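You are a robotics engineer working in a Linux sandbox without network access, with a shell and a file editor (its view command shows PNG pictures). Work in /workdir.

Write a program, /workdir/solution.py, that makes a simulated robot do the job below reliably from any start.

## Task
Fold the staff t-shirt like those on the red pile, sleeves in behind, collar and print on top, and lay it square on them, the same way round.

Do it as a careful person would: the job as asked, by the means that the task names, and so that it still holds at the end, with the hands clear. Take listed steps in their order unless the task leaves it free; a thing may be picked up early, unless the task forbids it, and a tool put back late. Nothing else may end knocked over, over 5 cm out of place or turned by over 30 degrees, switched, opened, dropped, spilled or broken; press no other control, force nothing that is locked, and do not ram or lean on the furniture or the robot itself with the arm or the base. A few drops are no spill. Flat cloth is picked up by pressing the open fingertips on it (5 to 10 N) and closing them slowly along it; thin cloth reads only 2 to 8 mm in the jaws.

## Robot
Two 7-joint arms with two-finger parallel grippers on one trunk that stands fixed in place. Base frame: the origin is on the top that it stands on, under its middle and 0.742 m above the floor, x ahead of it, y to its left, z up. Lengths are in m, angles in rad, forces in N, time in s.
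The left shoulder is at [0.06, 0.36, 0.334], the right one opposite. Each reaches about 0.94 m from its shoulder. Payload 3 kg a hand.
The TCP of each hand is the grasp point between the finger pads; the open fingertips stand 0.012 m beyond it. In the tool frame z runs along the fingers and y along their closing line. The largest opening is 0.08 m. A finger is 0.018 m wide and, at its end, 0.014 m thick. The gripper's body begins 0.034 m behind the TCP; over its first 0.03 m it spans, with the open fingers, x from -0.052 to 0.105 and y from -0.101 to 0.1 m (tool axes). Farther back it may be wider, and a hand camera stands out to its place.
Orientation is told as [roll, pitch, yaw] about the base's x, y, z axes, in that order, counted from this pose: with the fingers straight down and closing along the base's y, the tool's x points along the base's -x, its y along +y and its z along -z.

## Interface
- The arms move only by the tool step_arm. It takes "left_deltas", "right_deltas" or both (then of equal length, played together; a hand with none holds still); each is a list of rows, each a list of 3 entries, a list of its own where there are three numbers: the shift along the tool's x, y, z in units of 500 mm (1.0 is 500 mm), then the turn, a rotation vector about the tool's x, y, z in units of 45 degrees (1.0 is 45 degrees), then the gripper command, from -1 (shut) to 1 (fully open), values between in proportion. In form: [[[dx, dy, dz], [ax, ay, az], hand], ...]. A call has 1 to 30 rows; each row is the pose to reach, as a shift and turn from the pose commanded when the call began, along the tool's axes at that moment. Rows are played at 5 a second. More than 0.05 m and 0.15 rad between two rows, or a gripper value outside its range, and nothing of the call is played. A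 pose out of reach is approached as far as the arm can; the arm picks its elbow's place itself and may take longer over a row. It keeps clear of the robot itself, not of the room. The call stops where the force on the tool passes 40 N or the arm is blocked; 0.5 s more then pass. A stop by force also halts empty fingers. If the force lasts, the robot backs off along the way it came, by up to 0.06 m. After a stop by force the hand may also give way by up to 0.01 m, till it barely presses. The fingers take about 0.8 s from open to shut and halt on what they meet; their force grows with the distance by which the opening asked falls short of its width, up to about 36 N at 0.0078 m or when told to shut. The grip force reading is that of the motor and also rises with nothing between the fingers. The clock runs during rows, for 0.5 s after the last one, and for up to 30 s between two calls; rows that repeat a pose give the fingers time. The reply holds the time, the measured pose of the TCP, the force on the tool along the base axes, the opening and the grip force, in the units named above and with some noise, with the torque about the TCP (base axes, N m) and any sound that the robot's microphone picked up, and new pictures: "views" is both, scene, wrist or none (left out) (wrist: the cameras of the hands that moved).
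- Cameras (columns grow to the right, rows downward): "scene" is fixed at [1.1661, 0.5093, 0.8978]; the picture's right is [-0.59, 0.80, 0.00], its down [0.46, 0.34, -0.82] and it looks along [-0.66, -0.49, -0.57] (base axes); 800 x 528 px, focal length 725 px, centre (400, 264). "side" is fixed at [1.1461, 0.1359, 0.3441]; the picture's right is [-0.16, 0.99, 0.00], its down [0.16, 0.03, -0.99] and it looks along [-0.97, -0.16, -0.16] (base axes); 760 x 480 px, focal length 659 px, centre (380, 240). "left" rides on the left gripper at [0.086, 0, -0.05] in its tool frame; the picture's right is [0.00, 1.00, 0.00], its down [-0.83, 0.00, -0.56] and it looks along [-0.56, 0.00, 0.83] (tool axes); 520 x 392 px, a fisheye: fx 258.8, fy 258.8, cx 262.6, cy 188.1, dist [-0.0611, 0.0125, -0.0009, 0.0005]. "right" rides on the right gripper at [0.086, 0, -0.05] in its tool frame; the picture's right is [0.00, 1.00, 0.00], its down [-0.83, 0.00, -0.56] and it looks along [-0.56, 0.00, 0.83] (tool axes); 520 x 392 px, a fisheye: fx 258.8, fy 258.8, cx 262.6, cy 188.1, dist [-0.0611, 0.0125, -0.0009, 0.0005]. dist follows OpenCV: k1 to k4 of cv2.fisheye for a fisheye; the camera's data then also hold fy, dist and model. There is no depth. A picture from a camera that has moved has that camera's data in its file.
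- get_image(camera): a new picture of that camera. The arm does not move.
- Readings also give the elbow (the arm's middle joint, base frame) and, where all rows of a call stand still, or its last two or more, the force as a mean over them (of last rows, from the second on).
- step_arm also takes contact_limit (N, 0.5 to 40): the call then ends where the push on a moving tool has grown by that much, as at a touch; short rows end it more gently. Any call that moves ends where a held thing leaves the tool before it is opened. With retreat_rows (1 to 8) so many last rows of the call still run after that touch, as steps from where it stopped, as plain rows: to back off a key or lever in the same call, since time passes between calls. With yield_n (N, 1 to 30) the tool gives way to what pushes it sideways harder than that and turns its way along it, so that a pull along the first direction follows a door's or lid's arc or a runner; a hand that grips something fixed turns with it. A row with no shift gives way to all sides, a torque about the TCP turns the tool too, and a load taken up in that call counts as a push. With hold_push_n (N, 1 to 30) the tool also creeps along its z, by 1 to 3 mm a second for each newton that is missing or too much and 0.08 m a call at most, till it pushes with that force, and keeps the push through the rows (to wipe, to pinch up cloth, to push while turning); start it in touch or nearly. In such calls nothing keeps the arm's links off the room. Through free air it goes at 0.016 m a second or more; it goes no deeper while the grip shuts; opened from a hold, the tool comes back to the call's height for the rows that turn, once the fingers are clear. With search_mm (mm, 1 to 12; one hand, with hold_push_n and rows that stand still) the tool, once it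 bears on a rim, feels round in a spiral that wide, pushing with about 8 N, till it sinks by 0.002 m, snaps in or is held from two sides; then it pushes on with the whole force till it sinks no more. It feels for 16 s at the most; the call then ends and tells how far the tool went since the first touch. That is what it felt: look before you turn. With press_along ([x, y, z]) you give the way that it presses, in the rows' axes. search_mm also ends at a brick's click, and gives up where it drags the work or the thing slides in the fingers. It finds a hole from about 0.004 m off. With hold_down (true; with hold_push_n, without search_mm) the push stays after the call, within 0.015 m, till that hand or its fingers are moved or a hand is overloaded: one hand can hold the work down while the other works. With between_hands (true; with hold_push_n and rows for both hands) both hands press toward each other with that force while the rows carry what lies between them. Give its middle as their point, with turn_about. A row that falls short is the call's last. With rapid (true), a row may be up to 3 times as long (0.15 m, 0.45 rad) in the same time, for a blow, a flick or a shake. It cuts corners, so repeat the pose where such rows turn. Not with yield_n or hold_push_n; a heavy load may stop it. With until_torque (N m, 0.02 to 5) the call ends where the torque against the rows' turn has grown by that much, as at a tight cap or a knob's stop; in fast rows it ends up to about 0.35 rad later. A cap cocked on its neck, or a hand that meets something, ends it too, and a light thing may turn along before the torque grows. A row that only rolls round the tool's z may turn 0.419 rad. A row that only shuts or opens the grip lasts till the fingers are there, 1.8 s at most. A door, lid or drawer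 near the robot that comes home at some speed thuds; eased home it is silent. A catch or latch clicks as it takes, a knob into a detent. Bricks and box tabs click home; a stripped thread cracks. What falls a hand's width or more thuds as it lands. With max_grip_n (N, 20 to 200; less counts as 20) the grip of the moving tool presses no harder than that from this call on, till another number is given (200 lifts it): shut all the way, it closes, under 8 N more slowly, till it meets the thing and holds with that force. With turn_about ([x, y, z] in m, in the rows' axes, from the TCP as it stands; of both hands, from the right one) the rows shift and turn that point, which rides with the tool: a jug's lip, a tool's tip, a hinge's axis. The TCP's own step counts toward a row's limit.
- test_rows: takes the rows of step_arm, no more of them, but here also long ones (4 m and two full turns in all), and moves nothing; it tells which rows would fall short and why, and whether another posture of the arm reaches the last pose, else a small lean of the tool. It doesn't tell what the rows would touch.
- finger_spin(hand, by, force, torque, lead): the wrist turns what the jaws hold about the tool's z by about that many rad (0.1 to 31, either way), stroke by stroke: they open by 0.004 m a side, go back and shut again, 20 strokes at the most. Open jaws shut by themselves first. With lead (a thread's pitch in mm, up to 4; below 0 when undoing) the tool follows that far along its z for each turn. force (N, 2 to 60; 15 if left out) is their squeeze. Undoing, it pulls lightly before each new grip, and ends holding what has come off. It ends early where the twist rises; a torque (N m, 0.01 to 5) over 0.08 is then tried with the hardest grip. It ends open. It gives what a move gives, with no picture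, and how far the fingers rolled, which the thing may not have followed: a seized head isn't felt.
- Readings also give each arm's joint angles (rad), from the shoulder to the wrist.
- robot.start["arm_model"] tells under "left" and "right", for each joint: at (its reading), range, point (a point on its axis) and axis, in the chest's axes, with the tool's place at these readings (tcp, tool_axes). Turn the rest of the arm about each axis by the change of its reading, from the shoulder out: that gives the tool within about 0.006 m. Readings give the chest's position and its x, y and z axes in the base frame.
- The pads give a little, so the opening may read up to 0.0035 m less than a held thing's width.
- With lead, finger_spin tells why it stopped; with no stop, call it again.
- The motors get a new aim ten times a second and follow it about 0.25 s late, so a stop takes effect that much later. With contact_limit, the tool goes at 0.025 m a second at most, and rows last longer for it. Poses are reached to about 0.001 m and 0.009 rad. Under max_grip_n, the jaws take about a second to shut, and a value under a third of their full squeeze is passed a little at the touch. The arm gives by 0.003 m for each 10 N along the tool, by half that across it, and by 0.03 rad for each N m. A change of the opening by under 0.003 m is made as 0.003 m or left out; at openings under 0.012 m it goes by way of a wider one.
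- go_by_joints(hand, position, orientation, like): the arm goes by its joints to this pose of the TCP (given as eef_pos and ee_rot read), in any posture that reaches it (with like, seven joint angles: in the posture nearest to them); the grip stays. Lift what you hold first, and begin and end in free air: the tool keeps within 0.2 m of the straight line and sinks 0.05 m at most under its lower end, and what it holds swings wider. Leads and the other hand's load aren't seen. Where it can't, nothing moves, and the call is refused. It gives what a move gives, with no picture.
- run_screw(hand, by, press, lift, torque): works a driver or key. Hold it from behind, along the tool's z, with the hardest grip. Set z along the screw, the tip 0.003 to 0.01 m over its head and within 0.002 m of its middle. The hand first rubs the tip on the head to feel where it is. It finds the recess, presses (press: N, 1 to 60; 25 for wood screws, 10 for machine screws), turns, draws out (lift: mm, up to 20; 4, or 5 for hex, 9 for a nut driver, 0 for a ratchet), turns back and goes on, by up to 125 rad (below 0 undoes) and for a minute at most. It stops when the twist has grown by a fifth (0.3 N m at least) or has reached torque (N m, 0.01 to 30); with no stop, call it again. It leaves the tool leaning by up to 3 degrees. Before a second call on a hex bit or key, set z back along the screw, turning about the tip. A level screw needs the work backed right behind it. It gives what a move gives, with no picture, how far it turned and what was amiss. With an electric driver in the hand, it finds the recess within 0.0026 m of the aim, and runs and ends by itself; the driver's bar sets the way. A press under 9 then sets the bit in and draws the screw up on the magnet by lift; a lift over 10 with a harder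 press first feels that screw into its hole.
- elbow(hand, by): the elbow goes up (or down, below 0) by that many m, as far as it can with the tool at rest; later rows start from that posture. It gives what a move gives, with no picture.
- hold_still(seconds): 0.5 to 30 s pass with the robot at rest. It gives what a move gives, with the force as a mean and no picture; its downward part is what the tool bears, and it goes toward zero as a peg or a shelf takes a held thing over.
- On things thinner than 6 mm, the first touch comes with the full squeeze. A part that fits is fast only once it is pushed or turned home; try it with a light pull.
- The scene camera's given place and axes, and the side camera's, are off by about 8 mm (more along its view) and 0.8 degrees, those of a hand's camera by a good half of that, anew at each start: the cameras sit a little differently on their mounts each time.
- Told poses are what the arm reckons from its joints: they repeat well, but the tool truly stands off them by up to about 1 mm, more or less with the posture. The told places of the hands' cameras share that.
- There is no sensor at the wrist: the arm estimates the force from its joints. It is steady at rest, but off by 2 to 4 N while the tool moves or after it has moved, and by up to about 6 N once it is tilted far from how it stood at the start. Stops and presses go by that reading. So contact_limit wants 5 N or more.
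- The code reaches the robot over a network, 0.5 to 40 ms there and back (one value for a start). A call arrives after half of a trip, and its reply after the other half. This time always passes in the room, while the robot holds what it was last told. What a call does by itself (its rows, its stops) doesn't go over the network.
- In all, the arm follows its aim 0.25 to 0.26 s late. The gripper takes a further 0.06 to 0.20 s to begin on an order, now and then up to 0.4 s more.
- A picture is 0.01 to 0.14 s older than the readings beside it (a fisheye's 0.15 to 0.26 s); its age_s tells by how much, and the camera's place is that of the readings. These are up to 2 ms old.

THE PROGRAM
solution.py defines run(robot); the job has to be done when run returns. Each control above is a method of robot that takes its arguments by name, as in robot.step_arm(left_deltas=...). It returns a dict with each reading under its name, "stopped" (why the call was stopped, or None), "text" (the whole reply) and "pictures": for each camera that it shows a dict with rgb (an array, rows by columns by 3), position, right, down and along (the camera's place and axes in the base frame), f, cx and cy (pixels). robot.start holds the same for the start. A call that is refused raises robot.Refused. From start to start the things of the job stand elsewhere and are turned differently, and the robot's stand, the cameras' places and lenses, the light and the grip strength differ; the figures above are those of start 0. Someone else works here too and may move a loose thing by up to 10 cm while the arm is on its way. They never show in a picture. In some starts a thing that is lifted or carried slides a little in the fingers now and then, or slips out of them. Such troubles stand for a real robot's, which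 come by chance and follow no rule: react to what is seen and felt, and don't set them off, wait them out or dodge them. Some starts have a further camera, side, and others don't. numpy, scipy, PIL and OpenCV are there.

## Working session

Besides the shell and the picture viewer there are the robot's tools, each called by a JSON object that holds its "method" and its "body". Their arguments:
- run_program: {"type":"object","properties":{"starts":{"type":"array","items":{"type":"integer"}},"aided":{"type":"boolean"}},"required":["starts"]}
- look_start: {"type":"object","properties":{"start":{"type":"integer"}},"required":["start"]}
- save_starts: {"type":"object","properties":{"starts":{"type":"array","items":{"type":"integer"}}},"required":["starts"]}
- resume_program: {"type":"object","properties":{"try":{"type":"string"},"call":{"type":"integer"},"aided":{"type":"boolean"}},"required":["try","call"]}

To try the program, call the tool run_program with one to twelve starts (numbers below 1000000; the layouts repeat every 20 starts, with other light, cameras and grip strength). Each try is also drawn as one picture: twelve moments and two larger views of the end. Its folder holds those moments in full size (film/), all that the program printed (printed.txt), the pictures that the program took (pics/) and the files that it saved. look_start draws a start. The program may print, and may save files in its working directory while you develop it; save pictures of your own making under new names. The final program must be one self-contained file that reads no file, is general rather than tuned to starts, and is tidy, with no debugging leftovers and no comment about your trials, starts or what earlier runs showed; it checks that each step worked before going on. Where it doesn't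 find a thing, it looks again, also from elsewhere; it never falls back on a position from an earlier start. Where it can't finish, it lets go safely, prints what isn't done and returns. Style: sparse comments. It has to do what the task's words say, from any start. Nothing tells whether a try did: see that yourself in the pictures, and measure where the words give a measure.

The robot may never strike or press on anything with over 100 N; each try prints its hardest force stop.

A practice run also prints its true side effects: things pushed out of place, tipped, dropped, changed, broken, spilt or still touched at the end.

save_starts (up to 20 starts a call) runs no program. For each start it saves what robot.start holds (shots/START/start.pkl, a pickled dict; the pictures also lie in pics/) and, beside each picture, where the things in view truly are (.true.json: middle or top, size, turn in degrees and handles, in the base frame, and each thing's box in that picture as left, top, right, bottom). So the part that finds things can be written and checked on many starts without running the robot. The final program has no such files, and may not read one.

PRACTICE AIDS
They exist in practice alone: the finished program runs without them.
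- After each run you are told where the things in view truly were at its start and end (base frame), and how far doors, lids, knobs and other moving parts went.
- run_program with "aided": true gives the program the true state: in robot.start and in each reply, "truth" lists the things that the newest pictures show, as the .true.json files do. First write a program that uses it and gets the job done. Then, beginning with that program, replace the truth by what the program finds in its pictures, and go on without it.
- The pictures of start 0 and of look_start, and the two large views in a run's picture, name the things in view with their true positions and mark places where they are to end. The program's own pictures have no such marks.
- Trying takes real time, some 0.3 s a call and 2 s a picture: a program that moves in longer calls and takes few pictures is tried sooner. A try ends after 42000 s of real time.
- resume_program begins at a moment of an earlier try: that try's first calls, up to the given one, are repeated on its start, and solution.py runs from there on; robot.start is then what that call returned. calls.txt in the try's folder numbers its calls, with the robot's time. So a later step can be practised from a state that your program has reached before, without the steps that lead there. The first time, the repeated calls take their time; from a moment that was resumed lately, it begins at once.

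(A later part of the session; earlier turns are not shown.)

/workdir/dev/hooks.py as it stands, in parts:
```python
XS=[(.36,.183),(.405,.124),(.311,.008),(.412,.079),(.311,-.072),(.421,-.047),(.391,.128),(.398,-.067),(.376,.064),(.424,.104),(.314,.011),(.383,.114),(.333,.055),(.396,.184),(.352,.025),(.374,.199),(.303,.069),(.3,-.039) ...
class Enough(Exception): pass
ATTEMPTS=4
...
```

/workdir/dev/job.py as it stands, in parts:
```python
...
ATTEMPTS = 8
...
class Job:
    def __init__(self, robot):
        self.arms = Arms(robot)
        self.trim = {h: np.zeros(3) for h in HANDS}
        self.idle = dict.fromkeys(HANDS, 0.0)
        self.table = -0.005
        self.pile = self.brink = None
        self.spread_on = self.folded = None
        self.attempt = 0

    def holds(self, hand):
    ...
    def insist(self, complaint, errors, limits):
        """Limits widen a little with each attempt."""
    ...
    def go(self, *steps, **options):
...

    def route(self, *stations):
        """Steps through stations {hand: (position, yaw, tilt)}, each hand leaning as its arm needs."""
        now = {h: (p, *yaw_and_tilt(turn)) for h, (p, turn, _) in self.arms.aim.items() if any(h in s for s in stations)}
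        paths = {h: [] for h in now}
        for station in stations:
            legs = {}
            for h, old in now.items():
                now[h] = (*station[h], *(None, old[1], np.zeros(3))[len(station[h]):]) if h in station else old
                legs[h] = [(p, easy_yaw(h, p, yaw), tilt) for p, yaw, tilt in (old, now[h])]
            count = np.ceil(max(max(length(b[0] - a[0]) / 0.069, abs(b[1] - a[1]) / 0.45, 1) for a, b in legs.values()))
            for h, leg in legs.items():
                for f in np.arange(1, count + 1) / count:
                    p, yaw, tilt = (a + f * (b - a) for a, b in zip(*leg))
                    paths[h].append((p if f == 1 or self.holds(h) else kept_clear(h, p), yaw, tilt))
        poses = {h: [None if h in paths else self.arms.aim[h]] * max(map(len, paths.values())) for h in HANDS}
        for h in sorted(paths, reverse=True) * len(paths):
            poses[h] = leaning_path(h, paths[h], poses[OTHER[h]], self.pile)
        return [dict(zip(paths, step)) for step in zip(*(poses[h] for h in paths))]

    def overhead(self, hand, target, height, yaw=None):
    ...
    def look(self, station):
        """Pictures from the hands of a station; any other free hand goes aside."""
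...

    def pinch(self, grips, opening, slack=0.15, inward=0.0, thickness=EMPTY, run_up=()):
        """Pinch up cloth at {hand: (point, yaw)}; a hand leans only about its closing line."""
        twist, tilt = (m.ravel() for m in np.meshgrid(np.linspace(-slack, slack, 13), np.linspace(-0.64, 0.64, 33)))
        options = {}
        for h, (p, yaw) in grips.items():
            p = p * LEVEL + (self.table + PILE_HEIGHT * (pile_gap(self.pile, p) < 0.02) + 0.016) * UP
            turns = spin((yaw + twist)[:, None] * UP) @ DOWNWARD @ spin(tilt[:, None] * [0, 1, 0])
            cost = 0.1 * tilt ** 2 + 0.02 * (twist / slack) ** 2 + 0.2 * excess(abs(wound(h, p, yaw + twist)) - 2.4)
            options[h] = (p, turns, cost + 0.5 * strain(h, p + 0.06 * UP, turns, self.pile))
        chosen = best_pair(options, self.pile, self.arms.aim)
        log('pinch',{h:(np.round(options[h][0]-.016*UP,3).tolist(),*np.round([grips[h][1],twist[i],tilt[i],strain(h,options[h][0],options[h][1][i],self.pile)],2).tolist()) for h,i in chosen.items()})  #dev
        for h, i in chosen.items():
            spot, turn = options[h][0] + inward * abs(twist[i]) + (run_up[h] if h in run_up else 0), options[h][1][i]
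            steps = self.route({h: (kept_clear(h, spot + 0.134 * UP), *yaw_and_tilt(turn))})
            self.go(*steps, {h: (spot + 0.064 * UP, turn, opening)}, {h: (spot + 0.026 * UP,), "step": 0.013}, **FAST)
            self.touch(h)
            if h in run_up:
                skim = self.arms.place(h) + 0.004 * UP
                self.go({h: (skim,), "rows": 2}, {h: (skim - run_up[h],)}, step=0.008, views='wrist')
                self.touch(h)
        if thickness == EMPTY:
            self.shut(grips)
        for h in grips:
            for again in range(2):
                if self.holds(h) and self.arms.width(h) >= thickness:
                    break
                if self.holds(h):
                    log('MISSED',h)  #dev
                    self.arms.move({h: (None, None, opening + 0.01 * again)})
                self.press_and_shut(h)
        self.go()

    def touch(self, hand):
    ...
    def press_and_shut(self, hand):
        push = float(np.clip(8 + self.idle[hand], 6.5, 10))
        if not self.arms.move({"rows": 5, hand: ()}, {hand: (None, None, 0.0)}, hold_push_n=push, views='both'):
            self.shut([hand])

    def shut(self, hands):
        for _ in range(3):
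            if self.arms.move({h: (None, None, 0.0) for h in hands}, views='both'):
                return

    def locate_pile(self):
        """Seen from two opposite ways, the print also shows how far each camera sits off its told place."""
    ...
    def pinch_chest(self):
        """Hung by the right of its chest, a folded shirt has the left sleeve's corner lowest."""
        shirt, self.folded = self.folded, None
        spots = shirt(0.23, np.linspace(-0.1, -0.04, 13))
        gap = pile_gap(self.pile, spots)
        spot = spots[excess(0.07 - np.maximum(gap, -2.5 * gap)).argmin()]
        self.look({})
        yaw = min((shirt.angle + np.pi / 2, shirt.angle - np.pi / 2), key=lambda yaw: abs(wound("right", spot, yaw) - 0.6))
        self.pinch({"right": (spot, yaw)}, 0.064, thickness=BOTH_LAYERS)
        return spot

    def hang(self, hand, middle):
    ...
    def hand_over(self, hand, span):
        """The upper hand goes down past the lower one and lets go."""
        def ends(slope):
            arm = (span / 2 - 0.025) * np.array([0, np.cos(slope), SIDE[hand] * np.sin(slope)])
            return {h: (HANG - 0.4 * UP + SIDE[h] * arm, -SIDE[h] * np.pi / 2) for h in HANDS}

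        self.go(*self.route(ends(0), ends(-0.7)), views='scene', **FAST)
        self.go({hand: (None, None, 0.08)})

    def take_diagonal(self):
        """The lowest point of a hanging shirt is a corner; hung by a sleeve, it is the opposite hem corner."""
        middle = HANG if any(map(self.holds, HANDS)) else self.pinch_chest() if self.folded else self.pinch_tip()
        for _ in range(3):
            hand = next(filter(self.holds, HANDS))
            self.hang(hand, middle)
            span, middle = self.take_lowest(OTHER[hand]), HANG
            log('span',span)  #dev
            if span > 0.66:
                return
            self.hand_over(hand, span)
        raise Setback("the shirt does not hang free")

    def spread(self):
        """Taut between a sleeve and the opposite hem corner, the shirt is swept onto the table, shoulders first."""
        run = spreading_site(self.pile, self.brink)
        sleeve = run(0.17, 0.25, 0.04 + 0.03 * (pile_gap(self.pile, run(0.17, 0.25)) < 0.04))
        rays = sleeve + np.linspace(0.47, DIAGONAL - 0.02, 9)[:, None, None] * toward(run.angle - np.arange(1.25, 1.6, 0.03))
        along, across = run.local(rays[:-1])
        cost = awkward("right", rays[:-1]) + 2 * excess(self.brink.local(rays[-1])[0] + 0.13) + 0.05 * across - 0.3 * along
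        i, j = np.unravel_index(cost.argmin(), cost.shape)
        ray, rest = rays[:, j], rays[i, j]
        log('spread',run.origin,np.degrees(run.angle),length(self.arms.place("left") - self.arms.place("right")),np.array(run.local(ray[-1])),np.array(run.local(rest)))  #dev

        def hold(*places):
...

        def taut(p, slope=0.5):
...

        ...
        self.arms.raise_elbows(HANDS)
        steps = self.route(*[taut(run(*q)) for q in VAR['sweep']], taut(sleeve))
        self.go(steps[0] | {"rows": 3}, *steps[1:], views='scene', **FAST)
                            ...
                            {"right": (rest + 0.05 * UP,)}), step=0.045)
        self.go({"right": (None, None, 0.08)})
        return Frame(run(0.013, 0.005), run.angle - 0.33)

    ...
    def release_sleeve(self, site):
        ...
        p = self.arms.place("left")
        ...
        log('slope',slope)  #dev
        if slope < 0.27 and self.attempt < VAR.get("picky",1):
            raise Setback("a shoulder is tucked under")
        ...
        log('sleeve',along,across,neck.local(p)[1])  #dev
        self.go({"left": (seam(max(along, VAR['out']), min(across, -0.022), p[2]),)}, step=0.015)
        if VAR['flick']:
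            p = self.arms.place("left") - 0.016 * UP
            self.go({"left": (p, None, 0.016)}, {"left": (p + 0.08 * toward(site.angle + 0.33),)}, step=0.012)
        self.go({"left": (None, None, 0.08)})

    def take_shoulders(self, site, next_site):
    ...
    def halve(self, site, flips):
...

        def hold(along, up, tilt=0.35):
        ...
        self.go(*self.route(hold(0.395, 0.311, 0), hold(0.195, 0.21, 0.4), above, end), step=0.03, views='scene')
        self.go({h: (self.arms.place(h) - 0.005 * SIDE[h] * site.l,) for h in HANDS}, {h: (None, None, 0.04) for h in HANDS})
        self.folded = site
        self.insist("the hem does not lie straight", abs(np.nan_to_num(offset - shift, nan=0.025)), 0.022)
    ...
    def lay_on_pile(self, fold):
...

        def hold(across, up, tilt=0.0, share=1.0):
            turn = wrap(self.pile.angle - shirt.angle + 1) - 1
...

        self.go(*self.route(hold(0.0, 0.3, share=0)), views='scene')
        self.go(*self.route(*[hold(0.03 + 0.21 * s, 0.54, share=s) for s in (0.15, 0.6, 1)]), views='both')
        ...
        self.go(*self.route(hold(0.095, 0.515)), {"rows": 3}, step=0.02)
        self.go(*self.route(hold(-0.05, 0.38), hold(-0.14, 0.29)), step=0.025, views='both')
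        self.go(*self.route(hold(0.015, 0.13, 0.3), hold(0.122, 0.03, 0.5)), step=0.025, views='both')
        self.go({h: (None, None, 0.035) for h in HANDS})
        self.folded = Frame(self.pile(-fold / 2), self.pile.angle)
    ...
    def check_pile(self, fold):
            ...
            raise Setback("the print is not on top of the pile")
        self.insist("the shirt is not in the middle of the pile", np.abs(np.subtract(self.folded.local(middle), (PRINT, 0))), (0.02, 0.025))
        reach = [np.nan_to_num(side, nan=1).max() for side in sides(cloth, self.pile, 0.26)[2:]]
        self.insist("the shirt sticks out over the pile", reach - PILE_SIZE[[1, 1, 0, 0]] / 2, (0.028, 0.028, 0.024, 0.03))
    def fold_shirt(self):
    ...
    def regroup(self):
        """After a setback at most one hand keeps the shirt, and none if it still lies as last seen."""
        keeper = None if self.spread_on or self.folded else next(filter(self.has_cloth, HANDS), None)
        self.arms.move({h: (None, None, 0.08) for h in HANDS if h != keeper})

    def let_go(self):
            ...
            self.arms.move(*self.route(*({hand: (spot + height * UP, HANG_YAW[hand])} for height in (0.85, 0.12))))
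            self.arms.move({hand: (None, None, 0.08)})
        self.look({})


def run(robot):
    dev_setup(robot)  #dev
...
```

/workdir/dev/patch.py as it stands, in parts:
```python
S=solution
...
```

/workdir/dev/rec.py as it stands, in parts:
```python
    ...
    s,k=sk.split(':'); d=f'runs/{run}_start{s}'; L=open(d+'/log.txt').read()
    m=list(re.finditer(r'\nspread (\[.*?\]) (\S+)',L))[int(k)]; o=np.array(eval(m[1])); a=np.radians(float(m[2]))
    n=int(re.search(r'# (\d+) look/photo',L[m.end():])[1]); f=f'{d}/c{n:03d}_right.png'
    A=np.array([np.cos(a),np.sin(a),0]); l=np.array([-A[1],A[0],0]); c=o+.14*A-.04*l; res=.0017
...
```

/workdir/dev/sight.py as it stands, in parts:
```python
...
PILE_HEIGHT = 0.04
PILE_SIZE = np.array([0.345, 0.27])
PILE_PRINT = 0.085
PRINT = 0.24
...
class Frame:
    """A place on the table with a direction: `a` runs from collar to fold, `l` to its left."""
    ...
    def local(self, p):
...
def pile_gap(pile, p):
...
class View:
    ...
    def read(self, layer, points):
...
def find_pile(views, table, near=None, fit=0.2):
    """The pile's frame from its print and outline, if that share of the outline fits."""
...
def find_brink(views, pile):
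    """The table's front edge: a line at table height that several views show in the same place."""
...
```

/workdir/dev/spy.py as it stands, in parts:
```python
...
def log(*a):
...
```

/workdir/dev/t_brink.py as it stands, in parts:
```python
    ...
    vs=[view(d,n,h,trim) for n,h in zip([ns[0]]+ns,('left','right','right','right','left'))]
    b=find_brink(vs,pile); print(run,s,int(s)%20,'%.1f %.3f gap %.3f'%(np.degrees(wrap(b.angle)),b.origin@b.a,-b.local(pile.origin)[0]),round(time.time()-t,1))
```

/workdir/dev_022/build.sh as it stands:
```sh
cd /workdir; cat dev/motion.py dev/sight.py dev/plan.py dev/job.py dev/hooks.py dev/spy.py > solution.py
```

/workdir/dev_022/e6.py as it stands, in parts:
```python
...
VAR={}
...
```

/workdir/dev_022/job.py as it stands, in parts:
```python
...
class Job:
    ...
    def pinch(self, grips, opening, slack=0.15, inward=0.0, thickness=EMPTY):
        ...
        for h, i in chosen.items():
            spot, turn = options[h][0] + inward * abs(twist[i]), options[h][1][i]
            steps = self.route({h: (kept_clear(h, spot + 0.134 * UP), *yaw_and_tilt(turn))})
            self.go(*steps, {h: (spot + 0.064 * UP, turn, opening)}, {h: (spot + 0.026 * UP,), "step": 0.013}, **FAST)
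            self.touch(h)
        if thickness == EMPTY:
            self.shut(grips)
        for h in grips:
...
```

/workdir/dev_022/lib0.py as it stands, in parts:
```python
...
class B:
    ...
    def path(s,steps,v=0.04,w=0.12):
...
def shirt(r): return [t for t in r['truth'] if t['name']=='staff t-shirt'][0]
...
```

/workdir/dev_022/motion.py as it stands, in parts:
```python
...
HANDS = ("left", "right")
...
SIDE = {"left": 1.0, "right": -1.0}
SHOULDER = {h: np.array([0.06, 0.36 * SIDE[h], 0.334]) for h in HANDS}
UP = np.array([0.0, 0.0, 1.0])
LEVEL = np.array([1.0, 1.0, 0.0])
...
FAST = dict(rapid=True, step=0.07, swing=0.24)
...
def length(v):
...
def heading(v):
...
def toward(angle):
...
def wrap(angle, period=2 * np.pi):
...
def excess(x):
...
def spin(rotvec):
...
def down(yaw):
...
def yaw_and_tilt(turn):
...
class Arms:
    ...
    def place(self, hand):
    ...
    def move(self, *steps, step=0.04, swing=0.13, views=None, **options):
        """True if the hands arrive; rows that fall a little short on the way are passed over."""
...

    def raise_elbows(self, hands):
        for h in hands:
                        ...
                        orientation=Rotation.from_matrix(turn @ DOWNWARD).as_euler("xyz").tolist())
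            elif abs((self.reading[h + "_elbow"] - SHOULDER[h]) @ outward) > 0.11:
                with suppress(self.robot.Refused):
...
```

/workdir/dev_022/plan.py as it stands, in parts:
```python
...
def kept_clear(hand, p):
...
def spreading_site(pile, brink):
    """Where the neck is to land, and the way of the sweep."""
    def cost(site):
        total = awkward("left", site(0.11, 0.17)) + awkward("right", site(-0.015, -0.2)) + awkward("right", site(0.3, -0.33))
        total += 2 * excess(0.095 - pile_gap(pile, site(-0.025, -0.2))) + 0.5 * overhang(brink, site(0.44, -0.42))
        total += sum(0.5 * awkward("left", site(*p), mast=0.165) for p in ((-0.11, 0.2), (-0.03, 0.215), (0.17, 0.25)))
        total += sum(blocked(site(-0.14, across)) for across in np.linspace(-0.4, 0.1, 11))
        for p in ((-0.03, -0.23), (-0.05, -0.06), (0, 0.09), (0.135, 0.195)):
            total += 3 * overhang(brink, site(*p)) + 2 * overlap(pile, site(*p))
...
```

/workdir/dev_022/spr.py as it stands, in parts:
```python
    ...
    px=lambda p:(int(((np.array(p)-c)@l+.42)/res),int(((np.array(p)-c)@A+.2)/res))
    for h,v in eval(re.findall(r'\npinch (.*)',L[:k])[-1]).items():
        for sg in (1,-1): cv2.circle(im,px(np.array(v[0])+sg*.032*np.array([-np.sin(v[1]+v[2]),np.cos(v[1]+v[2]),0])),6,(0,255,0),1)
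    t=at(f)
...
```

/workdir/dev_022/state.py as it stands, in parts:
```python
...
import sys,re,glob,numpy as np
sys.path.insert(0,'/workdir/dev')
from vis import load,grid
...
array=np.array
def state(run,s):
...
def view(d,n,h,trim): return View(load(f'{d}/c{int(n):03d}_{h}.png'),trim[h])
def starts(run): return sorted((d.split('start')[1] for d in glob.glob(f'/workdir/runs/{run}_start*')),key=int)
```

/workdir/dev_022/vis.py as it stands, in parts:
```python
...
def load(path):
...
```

View /workdir/v/a.jpg

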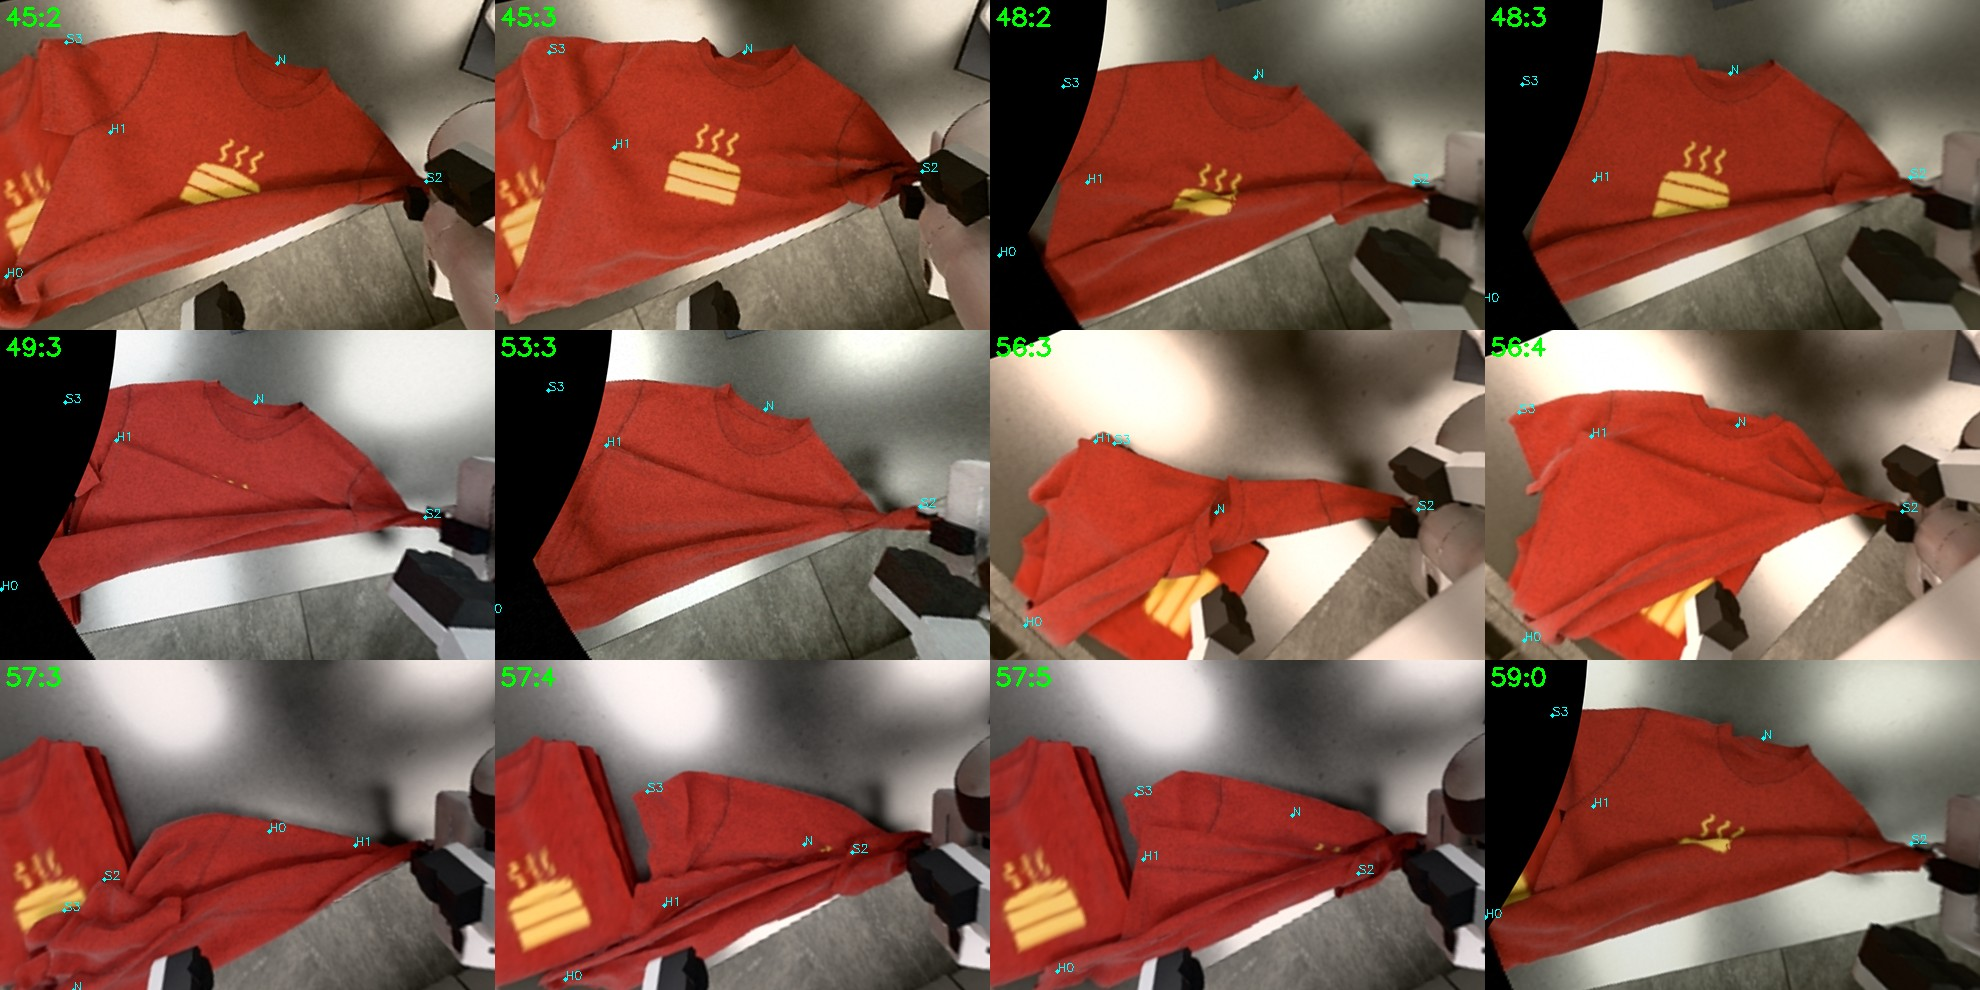

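```bash
cd /workdir; python3 dev/spr.py 024; python3 dev/tr.py 024 'release_sleeve' 41 42 43 44 45 48 49 52 53 56 57 59 | grep -E '==|w80' | sed 's/H0.*S2/S2/; s/S3([^)]*)//' | tr '\n' ' '
```

```text
== 41 55 l(61,47,2)w80 S2(58,48,-2)  N(27,30,0) == 42 50 l(47,26,1)w80 S2(40,19,-11)  N(24,-2,0) == 43 54 l(62,45,2)w80 S2(55,46,-10)  N(29,31,0) == 44 51 l(45,26,1)w80 S2(39,23,-8)  N(22,-5,-1) == 45 53 l(44,29,1)w80 S2(40,27,-6)  N(25,-2,-1) 103 l(43,29,1)w80 S2(34,27,0)  N(24,-8,-1) == 48 54 l(61,45,2)w80 S2(56,45,-6)  N(29,29,0) 104 l(60,47,2)w80 S2(53,50,0)  N(28,25,0) == 49 55 l(61,46,2)w80 S2(61,46,1)  N(29,31,0) 134 l(61,46,2)w80 S2(60,48,0)  N(28,28,0) == 52 52 l(47,25,2)w80 S2(44,24,-2)  N(25,-4,0) == 53 54 l(61,46,2)w80 S2(54,46,-7)  N(28,30,0) 132 l(63,41,2)w80 S2(59,40,-10)  N(32,30,0) == 56 51 l(49,21,2)w80 S2(48,20,-3)  N(25,-7,0) 130 l(32,10,6)w80 S2(34,13,6)  N(45,-12,7) 152 l(52,19,2)w80 S2(50,17,1)  N(30,-10,0) == 57 53 l(48,24,2)w80 S2(46,21,-5)  N(30,-8,0) 127 l(32,12,6)w80 S2(64,-26,3)  N(83,-24,1) 162 l(31,12,6)w80 S2(43,12,3)  N(40,0,0) == 59 54 l(64,49,2)w80 S2(62,50,0)  N(30,34,0) 
```

View /workdir/v/a.jpg

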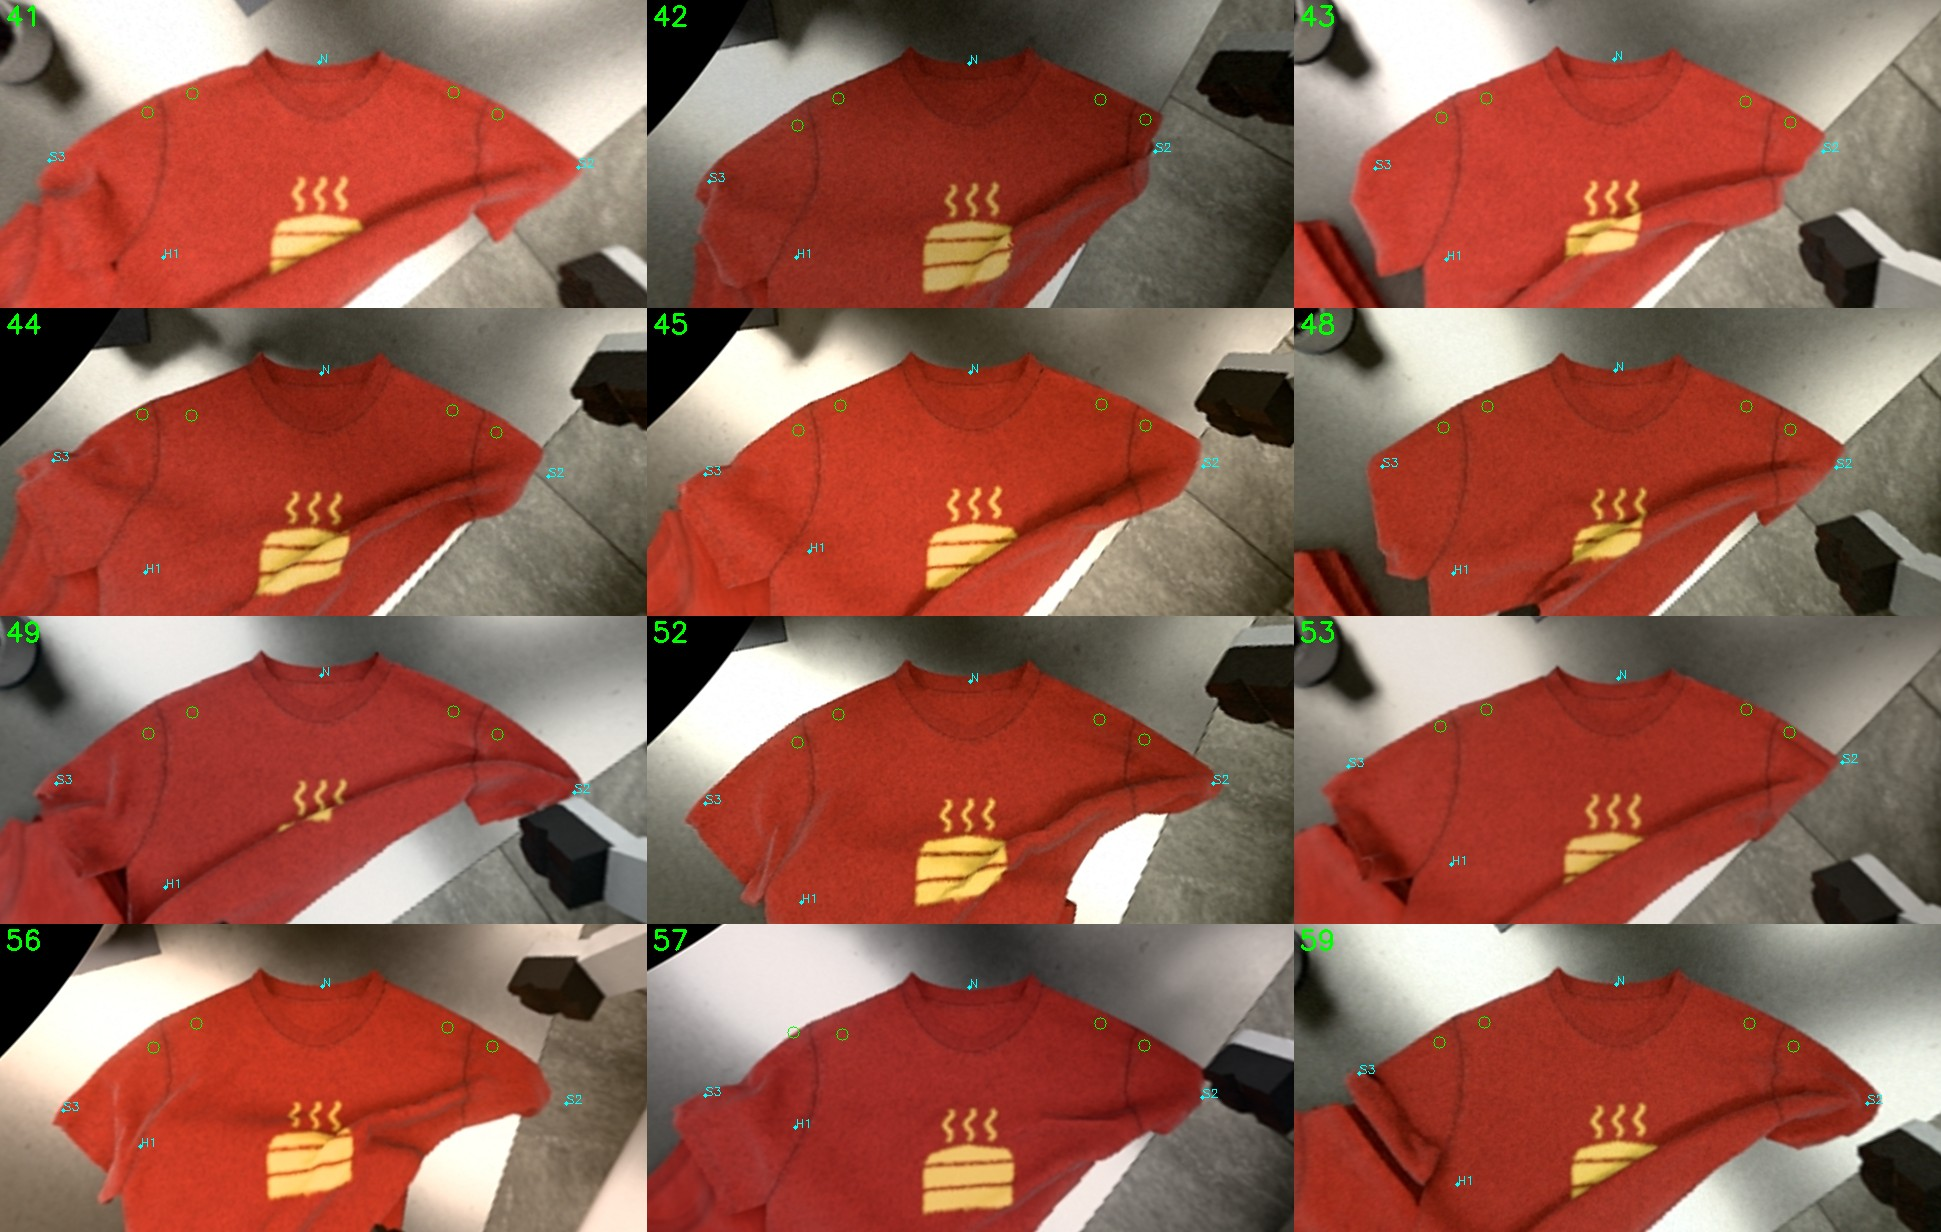

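```bash
cd /workdir; cat dev/state.py; cat > dev/t_margin.py <<'E'
import sys,glob,pickle; sys.path.insert(0,'/workdir/dev')
from state import *
out={}
for run in sys.argv[1:]:
  for s in sorted((d.split('start')[1] for d in glob.glob(f'/workdir/runs/{run}_start*')),key=int):
    d,L,trim,pile=state(run,s)
    ns=[int(n) for n in re.findall(r'# (\d+) look/photo',L)[:4]]
    b=find_brink([view(d,n,h,trim) for n,h in zip([ns[0]]+ns,('left','right','right','right','left'))],pile); out[s]=(pile.origin,pile.angle,b.origin,b.angle)
    k=L.index('\nflips'); o,a=re.findall(r'\nspread (\[.*?\]) (\S+)',L[:k])[-1]; r=Frame(eval(o),np.radians(float(a)))
    P=eval(re.findall(r'\npinch (.*)',L[:k])[-1]); v=P['left']; f=max((np.array(v[0])+sg*.032*toward(v[1]+v[2]+np.pi/2) for sg in(1,-1)),key=lambda p:b.local(p)[0])
    print(s,re.findall(r'SWEEP (\d)',L[:k])[-1:],np.round(r.origin[:2],2),a,'finger',np.round(r.local(f),3),'margin %.3f'%-b.local(f)[0],'right',np.round(r.local(np.array(P['right'][0])),3),'gap %.3f'%pile_gap(pile,np.array(P['right'][0])),P['right'][2:])
pickle.dump(out,open('/workdir/dev/geo.pkl','wb'))
E
python3 dev/t_margin.py 024 022
```

```text
# state.py: job state and views of a logged try
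import sys,re,glob,numpy as np
sys.path.insert(0,'/workdir/dev')
from vis import load,grid
src=''.join(open(f'/workdir/dev/{n}.py').read() for n in ('motion','sight','plan'))
log=lambda *a:None
exec(src)
array=np.array
def state(run,s):
    d=f'/workdir/runs/{run}_start{s}'; L=open(d+'/log.txt').read()
    t=re.findall(r'\ntrim (\{.*?\}) (.*)',L)[0]; trim=eval(t[0]); ps=eval('['+t[1].replace(') (','), (')+']')
    pile=Frame((ps[0][0]+ps[1][0])/2,heading(toward(np.radians(ps[0][1]))+toward(np.radians(ps[1][1]))))
    pile.origin[2]=eval(re.findall(r'\nspread (\[.*?\])',L)[0])[2]
    return d,L,trim,pile
def view(d,n,h,trim): return View(load(f'{d}/c{int(n):03d}_{h}.png'),trim[h])
def starts(run): return sorted((d.split('start')[1] for d in glob.glob(f'/workdir/runs/{run}_start*')),key=int)
41 ['2'] [0.3  0.29] -15.0 finger [0.116 0.191] margin 0.108 right [-0.061 -0.198] gap 0.142 (0.0, 0.0, 0.0)
42 ['0'] [ 0.27 -0.04] 15.0 finger [0.138 0.196] margin 0.014 right [-0.059 -0.182] gap 0.137 (0.12, 0.6, 0.0)
43 ['2'] [0.3  0.29] -15.0 finger [0.145 0.195] margin 0.048 right [-0.026 -0.193] gap 0.233 (0.0, 0.0, 0.0)
44 ['1'] [ 0.26 -0.04] 15.0 finger [0.113 0.184] margin 0.062 right [-0.067 -0.206] gap 0.115 (-0.35, 0.6, 0.01)
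45 ['2'] [ 0.28 -0.03] 20.0 finger [0.136 0.192] margin 0.067 right [-0.064 -0.181] gap 0.149 (0.12, 0.48, 0.0)
48 ['1'] [0.3  0.29] -15.0 finger [0.143 0.181] margin 0.059 right [-0.016 -0.21 ] gap 0.249 (0.0, 0.0, 0.0)
49 ['1'] [0.3  0.29] -15.0 finger [0.147 0.189] margin 0.130 right [-0.044 -0.192] gap 0.165 (0.0, 0.0, 0.0)
52 ['1'] [ 0.28 -0.05] 15.0 finger [0.136 0.187] margin 0.067 right [-0.061 -0.19 ] gap 0.130 (0.12, 0.6, 0.0)
53 ['2'] [0.3  0.29] -15.0 finger [0.129 0.182] margin 0.062 right [-0.045 -0.205] gap 0.190 (0.0, 0.0, 0.0)
56 ['0'] [ 0.27 -0.07] 10.0 finger [0.148 0.172] margin 0.081 right [-0.038 -0.197] gap 0.114 (0.0, 0.64, 0.0)
57 ['0'] [ 0.32 -0.08] 20.0 finger [0.136 0.186] margin 0.084 right [-0.046 -0.197] gap 0.117 (-0.47, 0.36, 0.0)
59 ['0'] [0.33 0.32] -15.0 finger [0.129 0.193] margin 0.186 right [-0.054 -0.197] gap 0.156 (0.0, 0.0, 0.0)
20 [] [0.3  0.31] -10.0 finger [0.167 0.19 ] margin 0.018 right [-0.042 -0.177] gap 0.186 (0.0, 0.0, 0.0)
21 [] [0.3  0.29] -15.0 finger [0.195 0.203] margin 0.030 right [-0.03  -0.165] gap 0.173 (0.23, 0.0, 0.0)
24 [] [ 0.26 -0.04] 15.0 finger [0.115 0.184] margin 0.057 right [-0.06  -0.207] gap 0.111 (-0.35, 0.64, 0.01)
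26 [] [0.29 0.34] -5.0 finger [0.123 0.179] margin 0.043 right [-0.057 -0.205] gap 0.099 (0.0, -0.08, 0.03)
27 [] [ 0.28 -0.03] 20.0 finger [0.127 0.187] margin 0.081 right [-0.046 -0.196] gap 0.168 (0.0, 0.44, 0.0)
29 [] [0.3  0.29] -15.0 finger [0.158 0.189] margin 0.117 right [-0.038 -0.185] gap 0.172 (0.0, 0.0, 0.0)
30 [] [ 0.27 -0.04] 15.0 finger [0.146 0.197] margin 0.011 right [-0.028 -0.188] gap 0.112 (-0.47, 0.36, 0.01)
31 [] [0.3  0.31] -10.0 finger [0.131 0.226] margin 0.041 right [-0.034 -0.153] gap 0.217 (0.0, 0.0, 0.0)
34 [] [ 0.26 -0.03] 15.0 finger [0.126 0.187] margin 0.077 right [-0.047 -0.194] gap 0.113 (-0.35, 0.52, 0.01)
35 [] [0.3  0.31] -10.0 finger [0.158 0.192] margin 0.003 right [-0.037 -0.186] gap 0.150 (0.0, 0.0, 0.0)
38 [] [0.35 0.03] -5.0 finger [0.153 0.188] margin 0.012 right [-0.032 -0.194] gap 0.112 (-0.23, 0.28, 0.01)
39 [] [0.32 0.31] -15.0 finger [0.179 0.191] margin 0.142 right [-0.025 -0.177] gap 0.159 (0.12, 0.0, 0.0)
```

```bash
cd /workdir; cp -r dev dev_024; cat > dev/t_site.py <<'E'
import sys,pickle; sys.path.insert(0,'/workdir/dev')
from state import *
for s,(po,pa,bo,ba) in sorted(pickle.load(open('/workdir/dev/geo.pkl','rb')).items(),key=lambda k:int(k[0])%20):
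    if s in('21','24','29','39'): continue
    p,b=Frame(po,pa),Frame(bo,ba); r=spreading_site(p,b)
    print(s,np.round(r.origin[:2],2),round(np.degrees(r.angle)),'m%.3f'%-b.local(r(.138,.188))[0],'g%.3f'%pile_gap(p,r(-.048,-.195)),'r%.2f'%length((r(-.048,-.195)-SHOULDER['right'])*LEVEL),'mast%.2f'%length(r(-.11,.2)*LEVEL),end=' | ')
print()
E
python3 dev/t_site.py; python3 - <<'E'
p='/workdir/dev/plan.py'; s=open(p).read()
s=s.replace("""        for p in ((-0.03, -0.23), (-0.05, -0.06), (0, 0.09), (0.135, 0.195)):""","""        for p in ((-0.03, -0.23), (-0.05, -0.06), (0, 0.09), (0.155, 0.195)):""")
s=s.replace("pile_gap(pile, site(-0.025, -0.2))","pile_gap(pile, site(-0.033, -0.2))")
open(p,'w').write(s)
E
python3 dev/t_site.py
```

```text
20 [0.3  0.32] -10 m0.043 g0.182 r0.52 mast0.58 | 41 [0.3  0.29] -15 m0.088 g0.144 r0.50 mast0.57 | 42 [ 0.27 -0.04] 15 m0.019 g0.120 r0.25 mast0.17 | 43 [0.3  0.29] -15 m0.057 g0.236 r0.50 mast0.57 | 44 [ 0.26 -0.04] 15 m0.037 g0.111 r0.24 mast0.16 | 45 [ 0.28 -0.03] 20 m0.067 g0.130 r0.27 mast0.16 | 26 [0.3  0.34] -5 m0.015 g0.104 r0.54 mast0.59 | 27 [ 0.28 -0.03] 20 m0.071 g0.170 r0.27 mast0.16 | 48 [0.3  0.29] -15 m0.061 g0.272 r0.50 mast0.57 | 49 [0.3  0.29] -15 m0.139 g0.162 r0.50 mast0.57 | 30 [ 0.27 -0.04] 15 m0.023 g0.116 r0.25 mast0.17 | 31 [0.3  0.31] -10 m0.050 g0.185 r0.51 mast0.57 | 52 [ 0.28 -0.05] 15 m0.064 g0.117 r0.25 mast0.17 | 53 [0.3  0.29] -15 m0.051 g0.200 r0.50 mast0.57 | 34 [ 0.26 -0.03] 15 m0.066 g0.113 r0.24 mast0.17 | 35 [0.3  0.31] -10 m0.022 g0.150 r0.51 mast0.57 | 56 [ 0.27 -0.07] 10 m0.076 g0.124 r0.22 mast0.17 | 57 [ 0.32 -0.08] 20 m0.082 g0.119 r0.29 mast0.16 | 38 [0.35 0.03] -5 m0.025 g0.122 r0.30 mast0.35 | 59 [0.33 0.32] -15 m0.179 g0.156 r0.53 mast0.61 | 
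20 [0.3  0.32] -10 m0.043 g0.182 r0.52 mast0.58 | 41 [0.3  0.29] -15 m0.088 g0.144 r0.50 mast0.57 | 42 [ 0.27 -0.07] 10 m0.036 g0.121 r0.22 mast0.17 | 43 [0.3  0.29] -15 m0.057 g0.236 r0.50 mast0.57 | 44 [ 0.26 -0.04] 15 m0.037 g0.111 r0.24 mast0.16 | 45 [ 0.28 -0.03] 20 m0.067 g0.130 r0.27 mast0.16 | 26 [0.28 0.34] -5 m0.035 g0.108 r0.53 mast0.58 | 27 [ 0.28 -0.03] 20 m0.071 g0.170 r0.27 mast0.16 | 48 [0.3  0.29] -15 m0.061 g0.272 r0.50 mast0.57 | 49 [0.3  0.29] -15 m0.139 g0.162 r0.50 mast0.57 | 30 [ 0.27 -0.07] 10 m0.040 g0.108 r0.22 mast0.17 | 31 [0.3  0.31] -10 m0.050 g0.185 r0.51 mast0.57 | 52 [ 0.28 -0.03] 20 m0.053 g0.110 r0.27 mast0.16 | 53 [0.3  0.29] -15 m0.051 g0.200 r0.50 mast0.57 | 34 [ 0.26 -0.04] 15 m0.073 g0.108 r0.24 mast0.16 | 35 [0.29 0.31] -10 m0.032 g0.154 r0.51 mast0.57 | 56 [ 0.28 -0.08] 10 m0.079 g0.111 r0.22 mast0.17 | 57 [ 0.32 -0.08] 20 m0.082 g0.119 r0.29 mast0.16 | 38 [0.34 0.01] -5 m0.043 g0.112 r0.28 mast0.33 | 59 [0.33 0.32] -15 m0.179 g0.156 r0.53 mast0.61 | 
```

```bash
cd /workdir; python3 - <<'E'
p='dev/job.py'; s=open(p).read()
def rep(a,b):
    global s
    assert s.count(a)==1,(s.count(a),a); s=s.replace(a,b)
rep("""        self.spread_on = self.folded = None
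""","""        self.spread_on = self.folded = None
        self.pile_shift = 0.0
""")
rep("""    def route(self, *stations):""","""    def release(self, hands, opening=0.08):
        for _ in range(3):
            if self.arms.move({h: (None, None, opening) for h in hands}, views='both' * (opening == 0)):
                return

    def route(self, *stations):""")
s=s.replace("def release(self, hands, opening=0.08)","def set_jaws(self, hands, opening)")
rep("""
    def shut(self, hands):
        for _ in range(3):
            if self.arms.move({h: (None, None, 0.0) for h in hands}, views='both'):
                return
""","")
rep("self.shut(grips)","self.set_jaws(grips, 0.0)")
rep("self.shut([hand])","self.set_jaws([hand], 0.0)")
rep("self.arms.move({h: (None, None, opening + 0.01 * again)})","self.set_jaws([h], opening + 0.01 * again)")
rep(", run_up=()):","):")
rep("""            spot, turn = options[h][0] + inward * abs(twist[i]) + (run_up[h] if h in run_up else 0), options[h][1][i]
            steps = self.route({h: (kept_clear(h, spot + 0.134 * UP), *yaw_and_tilt(turn))})
            self.go(*steps, {h: (spot + 0.064 * UP, turn, opening)}, {h: (spot + 0.026 * UP,), "step": 0.013}, **FAST)
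            self.touch(h)
            if h in run_up:
                skim = self.arms.place(h) + 0.004 * UP
                self.go({h: (skim,), "rows": 2}, {h: (skim - run_up[h],)}, step=0.008, views='wrist')
                self.touch(h)
""","""            spot, turn = options[h][0] + inward * abs(twist[i]), options[h][1][i]
            self.go(*self.route({h: (kept_clear(h, spot + 0.134 * UP), *yaw_and_tilt(turn))}), **FAST)
            self.arms.raise_elbows([h], 0.06)
            self.go({h: (spot + 0.064 * UP, turn, opening)}, {h: (spot + 0.026 * UP,), "step": 0.013}, **FAST)
            self.touch(h)
""")
rep("""        self.go({hand: (None, None, 0.08)})

    def take_diagonal""","""        self.set_jaws([hand], 0.08)

    def slide_pile(self, hand, distance, tilt):
        \"\"\"The open fingertips push the pile sideways, towards the other hand.\"\"\"
        way = -SIDE[hand] * self.pile.l
        turn = spin(tilt * np.cross(way, UP)) @ down(heading(-way))
        edge = self.pile(up=0.022) - (PILE_SIZE[1] / 2 + 0.016) * way
        self.go(*self.route({hand: (edge - 0.04 * way + 0.16 * UP, *yaw_and_tilt(turn))}), **FAST)
        self.arms.move({hand: (edge - 0.04 * way + 0.08 * UP, turn)}, {hand: (edge - 0.04 * way,), "step": 0.012},
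                       {hand: (edge + distance * way,), "step": 0.008}, views='both')
        self.go({hand: (self.arms.place(hand) - 0.035 * way + 0.015 * UP,)})
        expected = Frame(self.pile.origin + distance * way, self.pile.angle)
        views = self.look({"right": self.overhead("right", expected(0.03, 0, PILE_HEIGHT), 0.44)})
        pile = find_pile(views, self.table, expected(PILE_PRINT))
        log('slid',distance,pile and np.array([*self.pile.local(pile.origin),np.degrees(wrap(pile.angle-self.pile.angle))]))  #dev
        self.pile_shift += self.pile.local((pile or expected).origin)[1]
        self.pile = pile or expected
        self.look({})

    def fetch_pile(self):
        \"\"\"A pile whose far corner is out of the left hand's reach is brought nearer until the job is done.\"\"\"
        beyond = length((self.pile(0.147, -0.14) - SHOULDER["left"]) * LEVEL) - 0.945
        if beyond > 0.075:
            self.slide_pile("right", beyond, 0.2)

    def put_pile_back(self):
        for _ in range(2):
            if self.pile_shift > 0.025:
                self.look({})
                self.slide_pile("left", self.pile_shift, 0.6)

    def take_diagonal""")
rep("""            self.hang(hand, middle)
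""","""            self.hang(hand, middle)
            if hand == "left":
                self.fetch_pile()
""")
rep("self.route(*[taut(run(*q)) for q in VAR['sweep']], taut(sleeve))","self.route(taut(run(-0.11, 0.2, 0.258)), taut(run(-0.015, 0.217, 0.218)), taut(sleeve))")
rep("""        self.go({"right": (None, None, 0.08)})
""","""        self.set_jaws(["right"], 0.08)
""")
rep('self.attempt < VAR.get("picky",1)','self.attempt < 3')
rep("""max(along, VAR['out'])""","max(along, 0.24)")
rep("""        if VAR['flick']:
            p = self.arms.place("left") - 0.016 * UP
            self.go({"left": (p, None, 0.016)}, {"left": (p + 0.08 * toward(site.angle + 0.33),)}, step=0.012)
        self.go({"left": (None, None, 0.08)})
""","""        # The loosened fingers stroke the sleeve's pleat off the shoulder.
        p = self.arms.place("left") - 0.016 * UP
        self.arms.move({"left": (p, None, 0.016)}, {"left": (p + 0.08 * toward(site.angle + 0.33),)}, step=0.012)
        self.set_jaws(["left"], 0.08)
""")
rep("""        self.go({h: (self.arms.place(h) - 0.005 * SIDE[h] * site.l,) for h in HANDS}, {h: (None, None, 0.04) for h in HANDS})
""","""        self.arms.move({h: (self.arms.place(h) - 0.005 * SIDE[h] * site.l,) for h in HANDS})
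        self.set_jaws(HANDS, 0.04)
""")
a=s.index("        def hold(across, up, tilt=0.0, share=1.0):"); b=s.index("        self.go(*self.route(hold(0.0, 0.3, share=0))")
s=s[:a]+'''        def hold(across, up, tilt=0.0, share=1.0, lead=0.0):
            turn = wrap(self.pile.angle - shirt.angle + 1) - 1
            f = Frame(shirt.origin + share * (self.pile.origin - shirt.origin), shirt.angle + share * turn)
            near = f(along["right"], across, PILE_HEIGHT + up)
            far = near + (along["left"] - along["right"]) * toward(f.angle + np.arange(-lead, 0.6, 0.005))
            far = far[excess(length(far - SHOULDER["left"]) - 0.93).argmin()]
            return {h: (p, f.angle + np.pi * (h == "left"), lean[h] * f.l - tilt * f.a) for h, p in zip(HANDS, (far, near))}

'''+s[b:]
rep("hold(-0.14, 0.29))","hold(-0.14, 0.29, lead=0.05))")
rep("hold(0.122, 0.03, 0.5)","hold(0.121, 0.036, 0.5)")
rep("self.go({h: (None, None, 0.035) for h in HANDS})","self.set_jaws(HANDS, 0.035)")
rep("spots = shirt(0.23, np.linspace(-0.1, -0.04, 13))","spots = shirt(0.22, np.linspace(-0.09, -0.04, 11))")
rep("""        self.insist("the shirt is not in the middle of the pile", np.abs(np.subtract(self.folded.local(middle), (PRINT, 0))), (0.02, 0.025))
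""","""        offset = np.subtract(self.folded.local(middle), (PRINT, 0))
        self.folded = Frame(self.folded(*offset), self.folded.angle)
        self.insist("the shirt is not in the middle of the pile", abs(offset), (0.022, 0.025))
""")
rep("self.arms.move({h: (None, None, 0.08) for h in HANDS if h != keeper})","self.set_jaws([h for h in HANDS if h != keeper], 0.08)")
rep("""            self.arms.move({hand: (None, None, 0.08)})
""","""            self.set_jaws([hand], 0.08)
""")
a=s.index("def run(robot):")
s=s[:a].rstrip()+'''

    def persevere(self):
        for self.attempt in range(ATTEMPTS):
            try:
                self.fold_shirt()
                return True
            except (Setback, self.arms.robot.Refused) as setback:
                print(f"Attempt {self.attempt + 1}: {setback}.")
                log('SETBACK',self.attempt,setback)  #dev
                with suppress(self.arms.robot.Refused):
                    self.regroup()
        return False


def run(robot):
    dev_setup(robot)  #dev
    job = Job(robot)
    if not job.persevere():
        print("Not done: the shirt does not lie neatly folded on the pile.")
        with suppress(Setback, robot.Refused):
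            job.let_go()
    with suppress(Setback, robot.Refused):
        job.put_pile_back()
    if abs(job.pile_shift) > 0.04:
        print("Not done: the pile is not back in its place.")
'''
open(p,'w').write(s)
p='dev/motion.py'; s=open(p).read()
rep("def raise_elbows(self, hands):","def raise_elbows(self, hands, slack=0.11):")
rep("@ outward) > 0.11:","@ outward) > slack:")
open(p,'w').write(s)
p='dev/hooks.py'; s=open(p).read()
s=s[:s.index('class Enough')]+'''ATTEMPTS=5
def dev_setup(robot):
    n=robot.shirt and int(np.argmin(length(np.array(XS)-robot.shirt['centre'][:2])))
    VAR.clear()
    f={2:'sticks out',15:'not as long'}.get(n)
    if f: VAR['force']=f
    log(n,VAR)
'''
open(p,'w').write(s)
E
sh dev/build.sh; cat >> dev/patch.py <<'E'
if os.environ.get('FAR'):
    _lp=S.Job.locate_pile
    def lp(s):
        _lp(s); d=np.array([.105,-.027,0]); s.pile.origin+=d; s.brink.origin+=d
        S.find_pile=lambda v,t,near,fit=0:S.Frame(near-S.PILE_PRINT*s.pile.a,s.pile.angle)
    S.Job.locate_pile=lp
E
python3 dev/fake.py 5 1 2>&1 | cut -c1-200; FAR=1 python3 dev/fake.py 17 2>&1 | cut -c1-200; grep -v 'truth\|state' /tmp/fk/log.txt | grep -A1 'slid' | cut -c1-160 | tail -40
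```

```text
EXC
5 71 31 9.1
EXC
1 62 26 8.2
EXC
17 75 31 8.5
# 24 fetch_pile/slide_pile t 33.3 r[0.742, -0.517, 0.174] w0.08   
# 25 fetch_pile/slide_pile t 39.6 r[0.639, -0.397, 0.014] w0.08 ['right']  
# 26 fetch_pile/slide_pile t 40.3 r[0.662, -0.424, 0.029] w0.08   
# 27 look/photograph t 43.6 r[0.616, -0.253, 0.388] w0.08 ['right']  
slid 0.1184 [0.0, 0.1184, 0.0]
# 28 slide_pile/look t 45.7 r[0.36, -0.69, 0.36] w0.08   
# 29 look/raise_elbows t 45.7 r[0.36, -0.69, 0.36] w0.08   
--
    self.pinch(grips, 0.05, slack=0.7, inward=0.022 * neck.a, run_up={"left": edges[0][i - 18] - edges[0][i]} if VAR['slide'] else {})
                                                                                                                 ~~~^^^^^^^^^
KeyError: 'slide'
```

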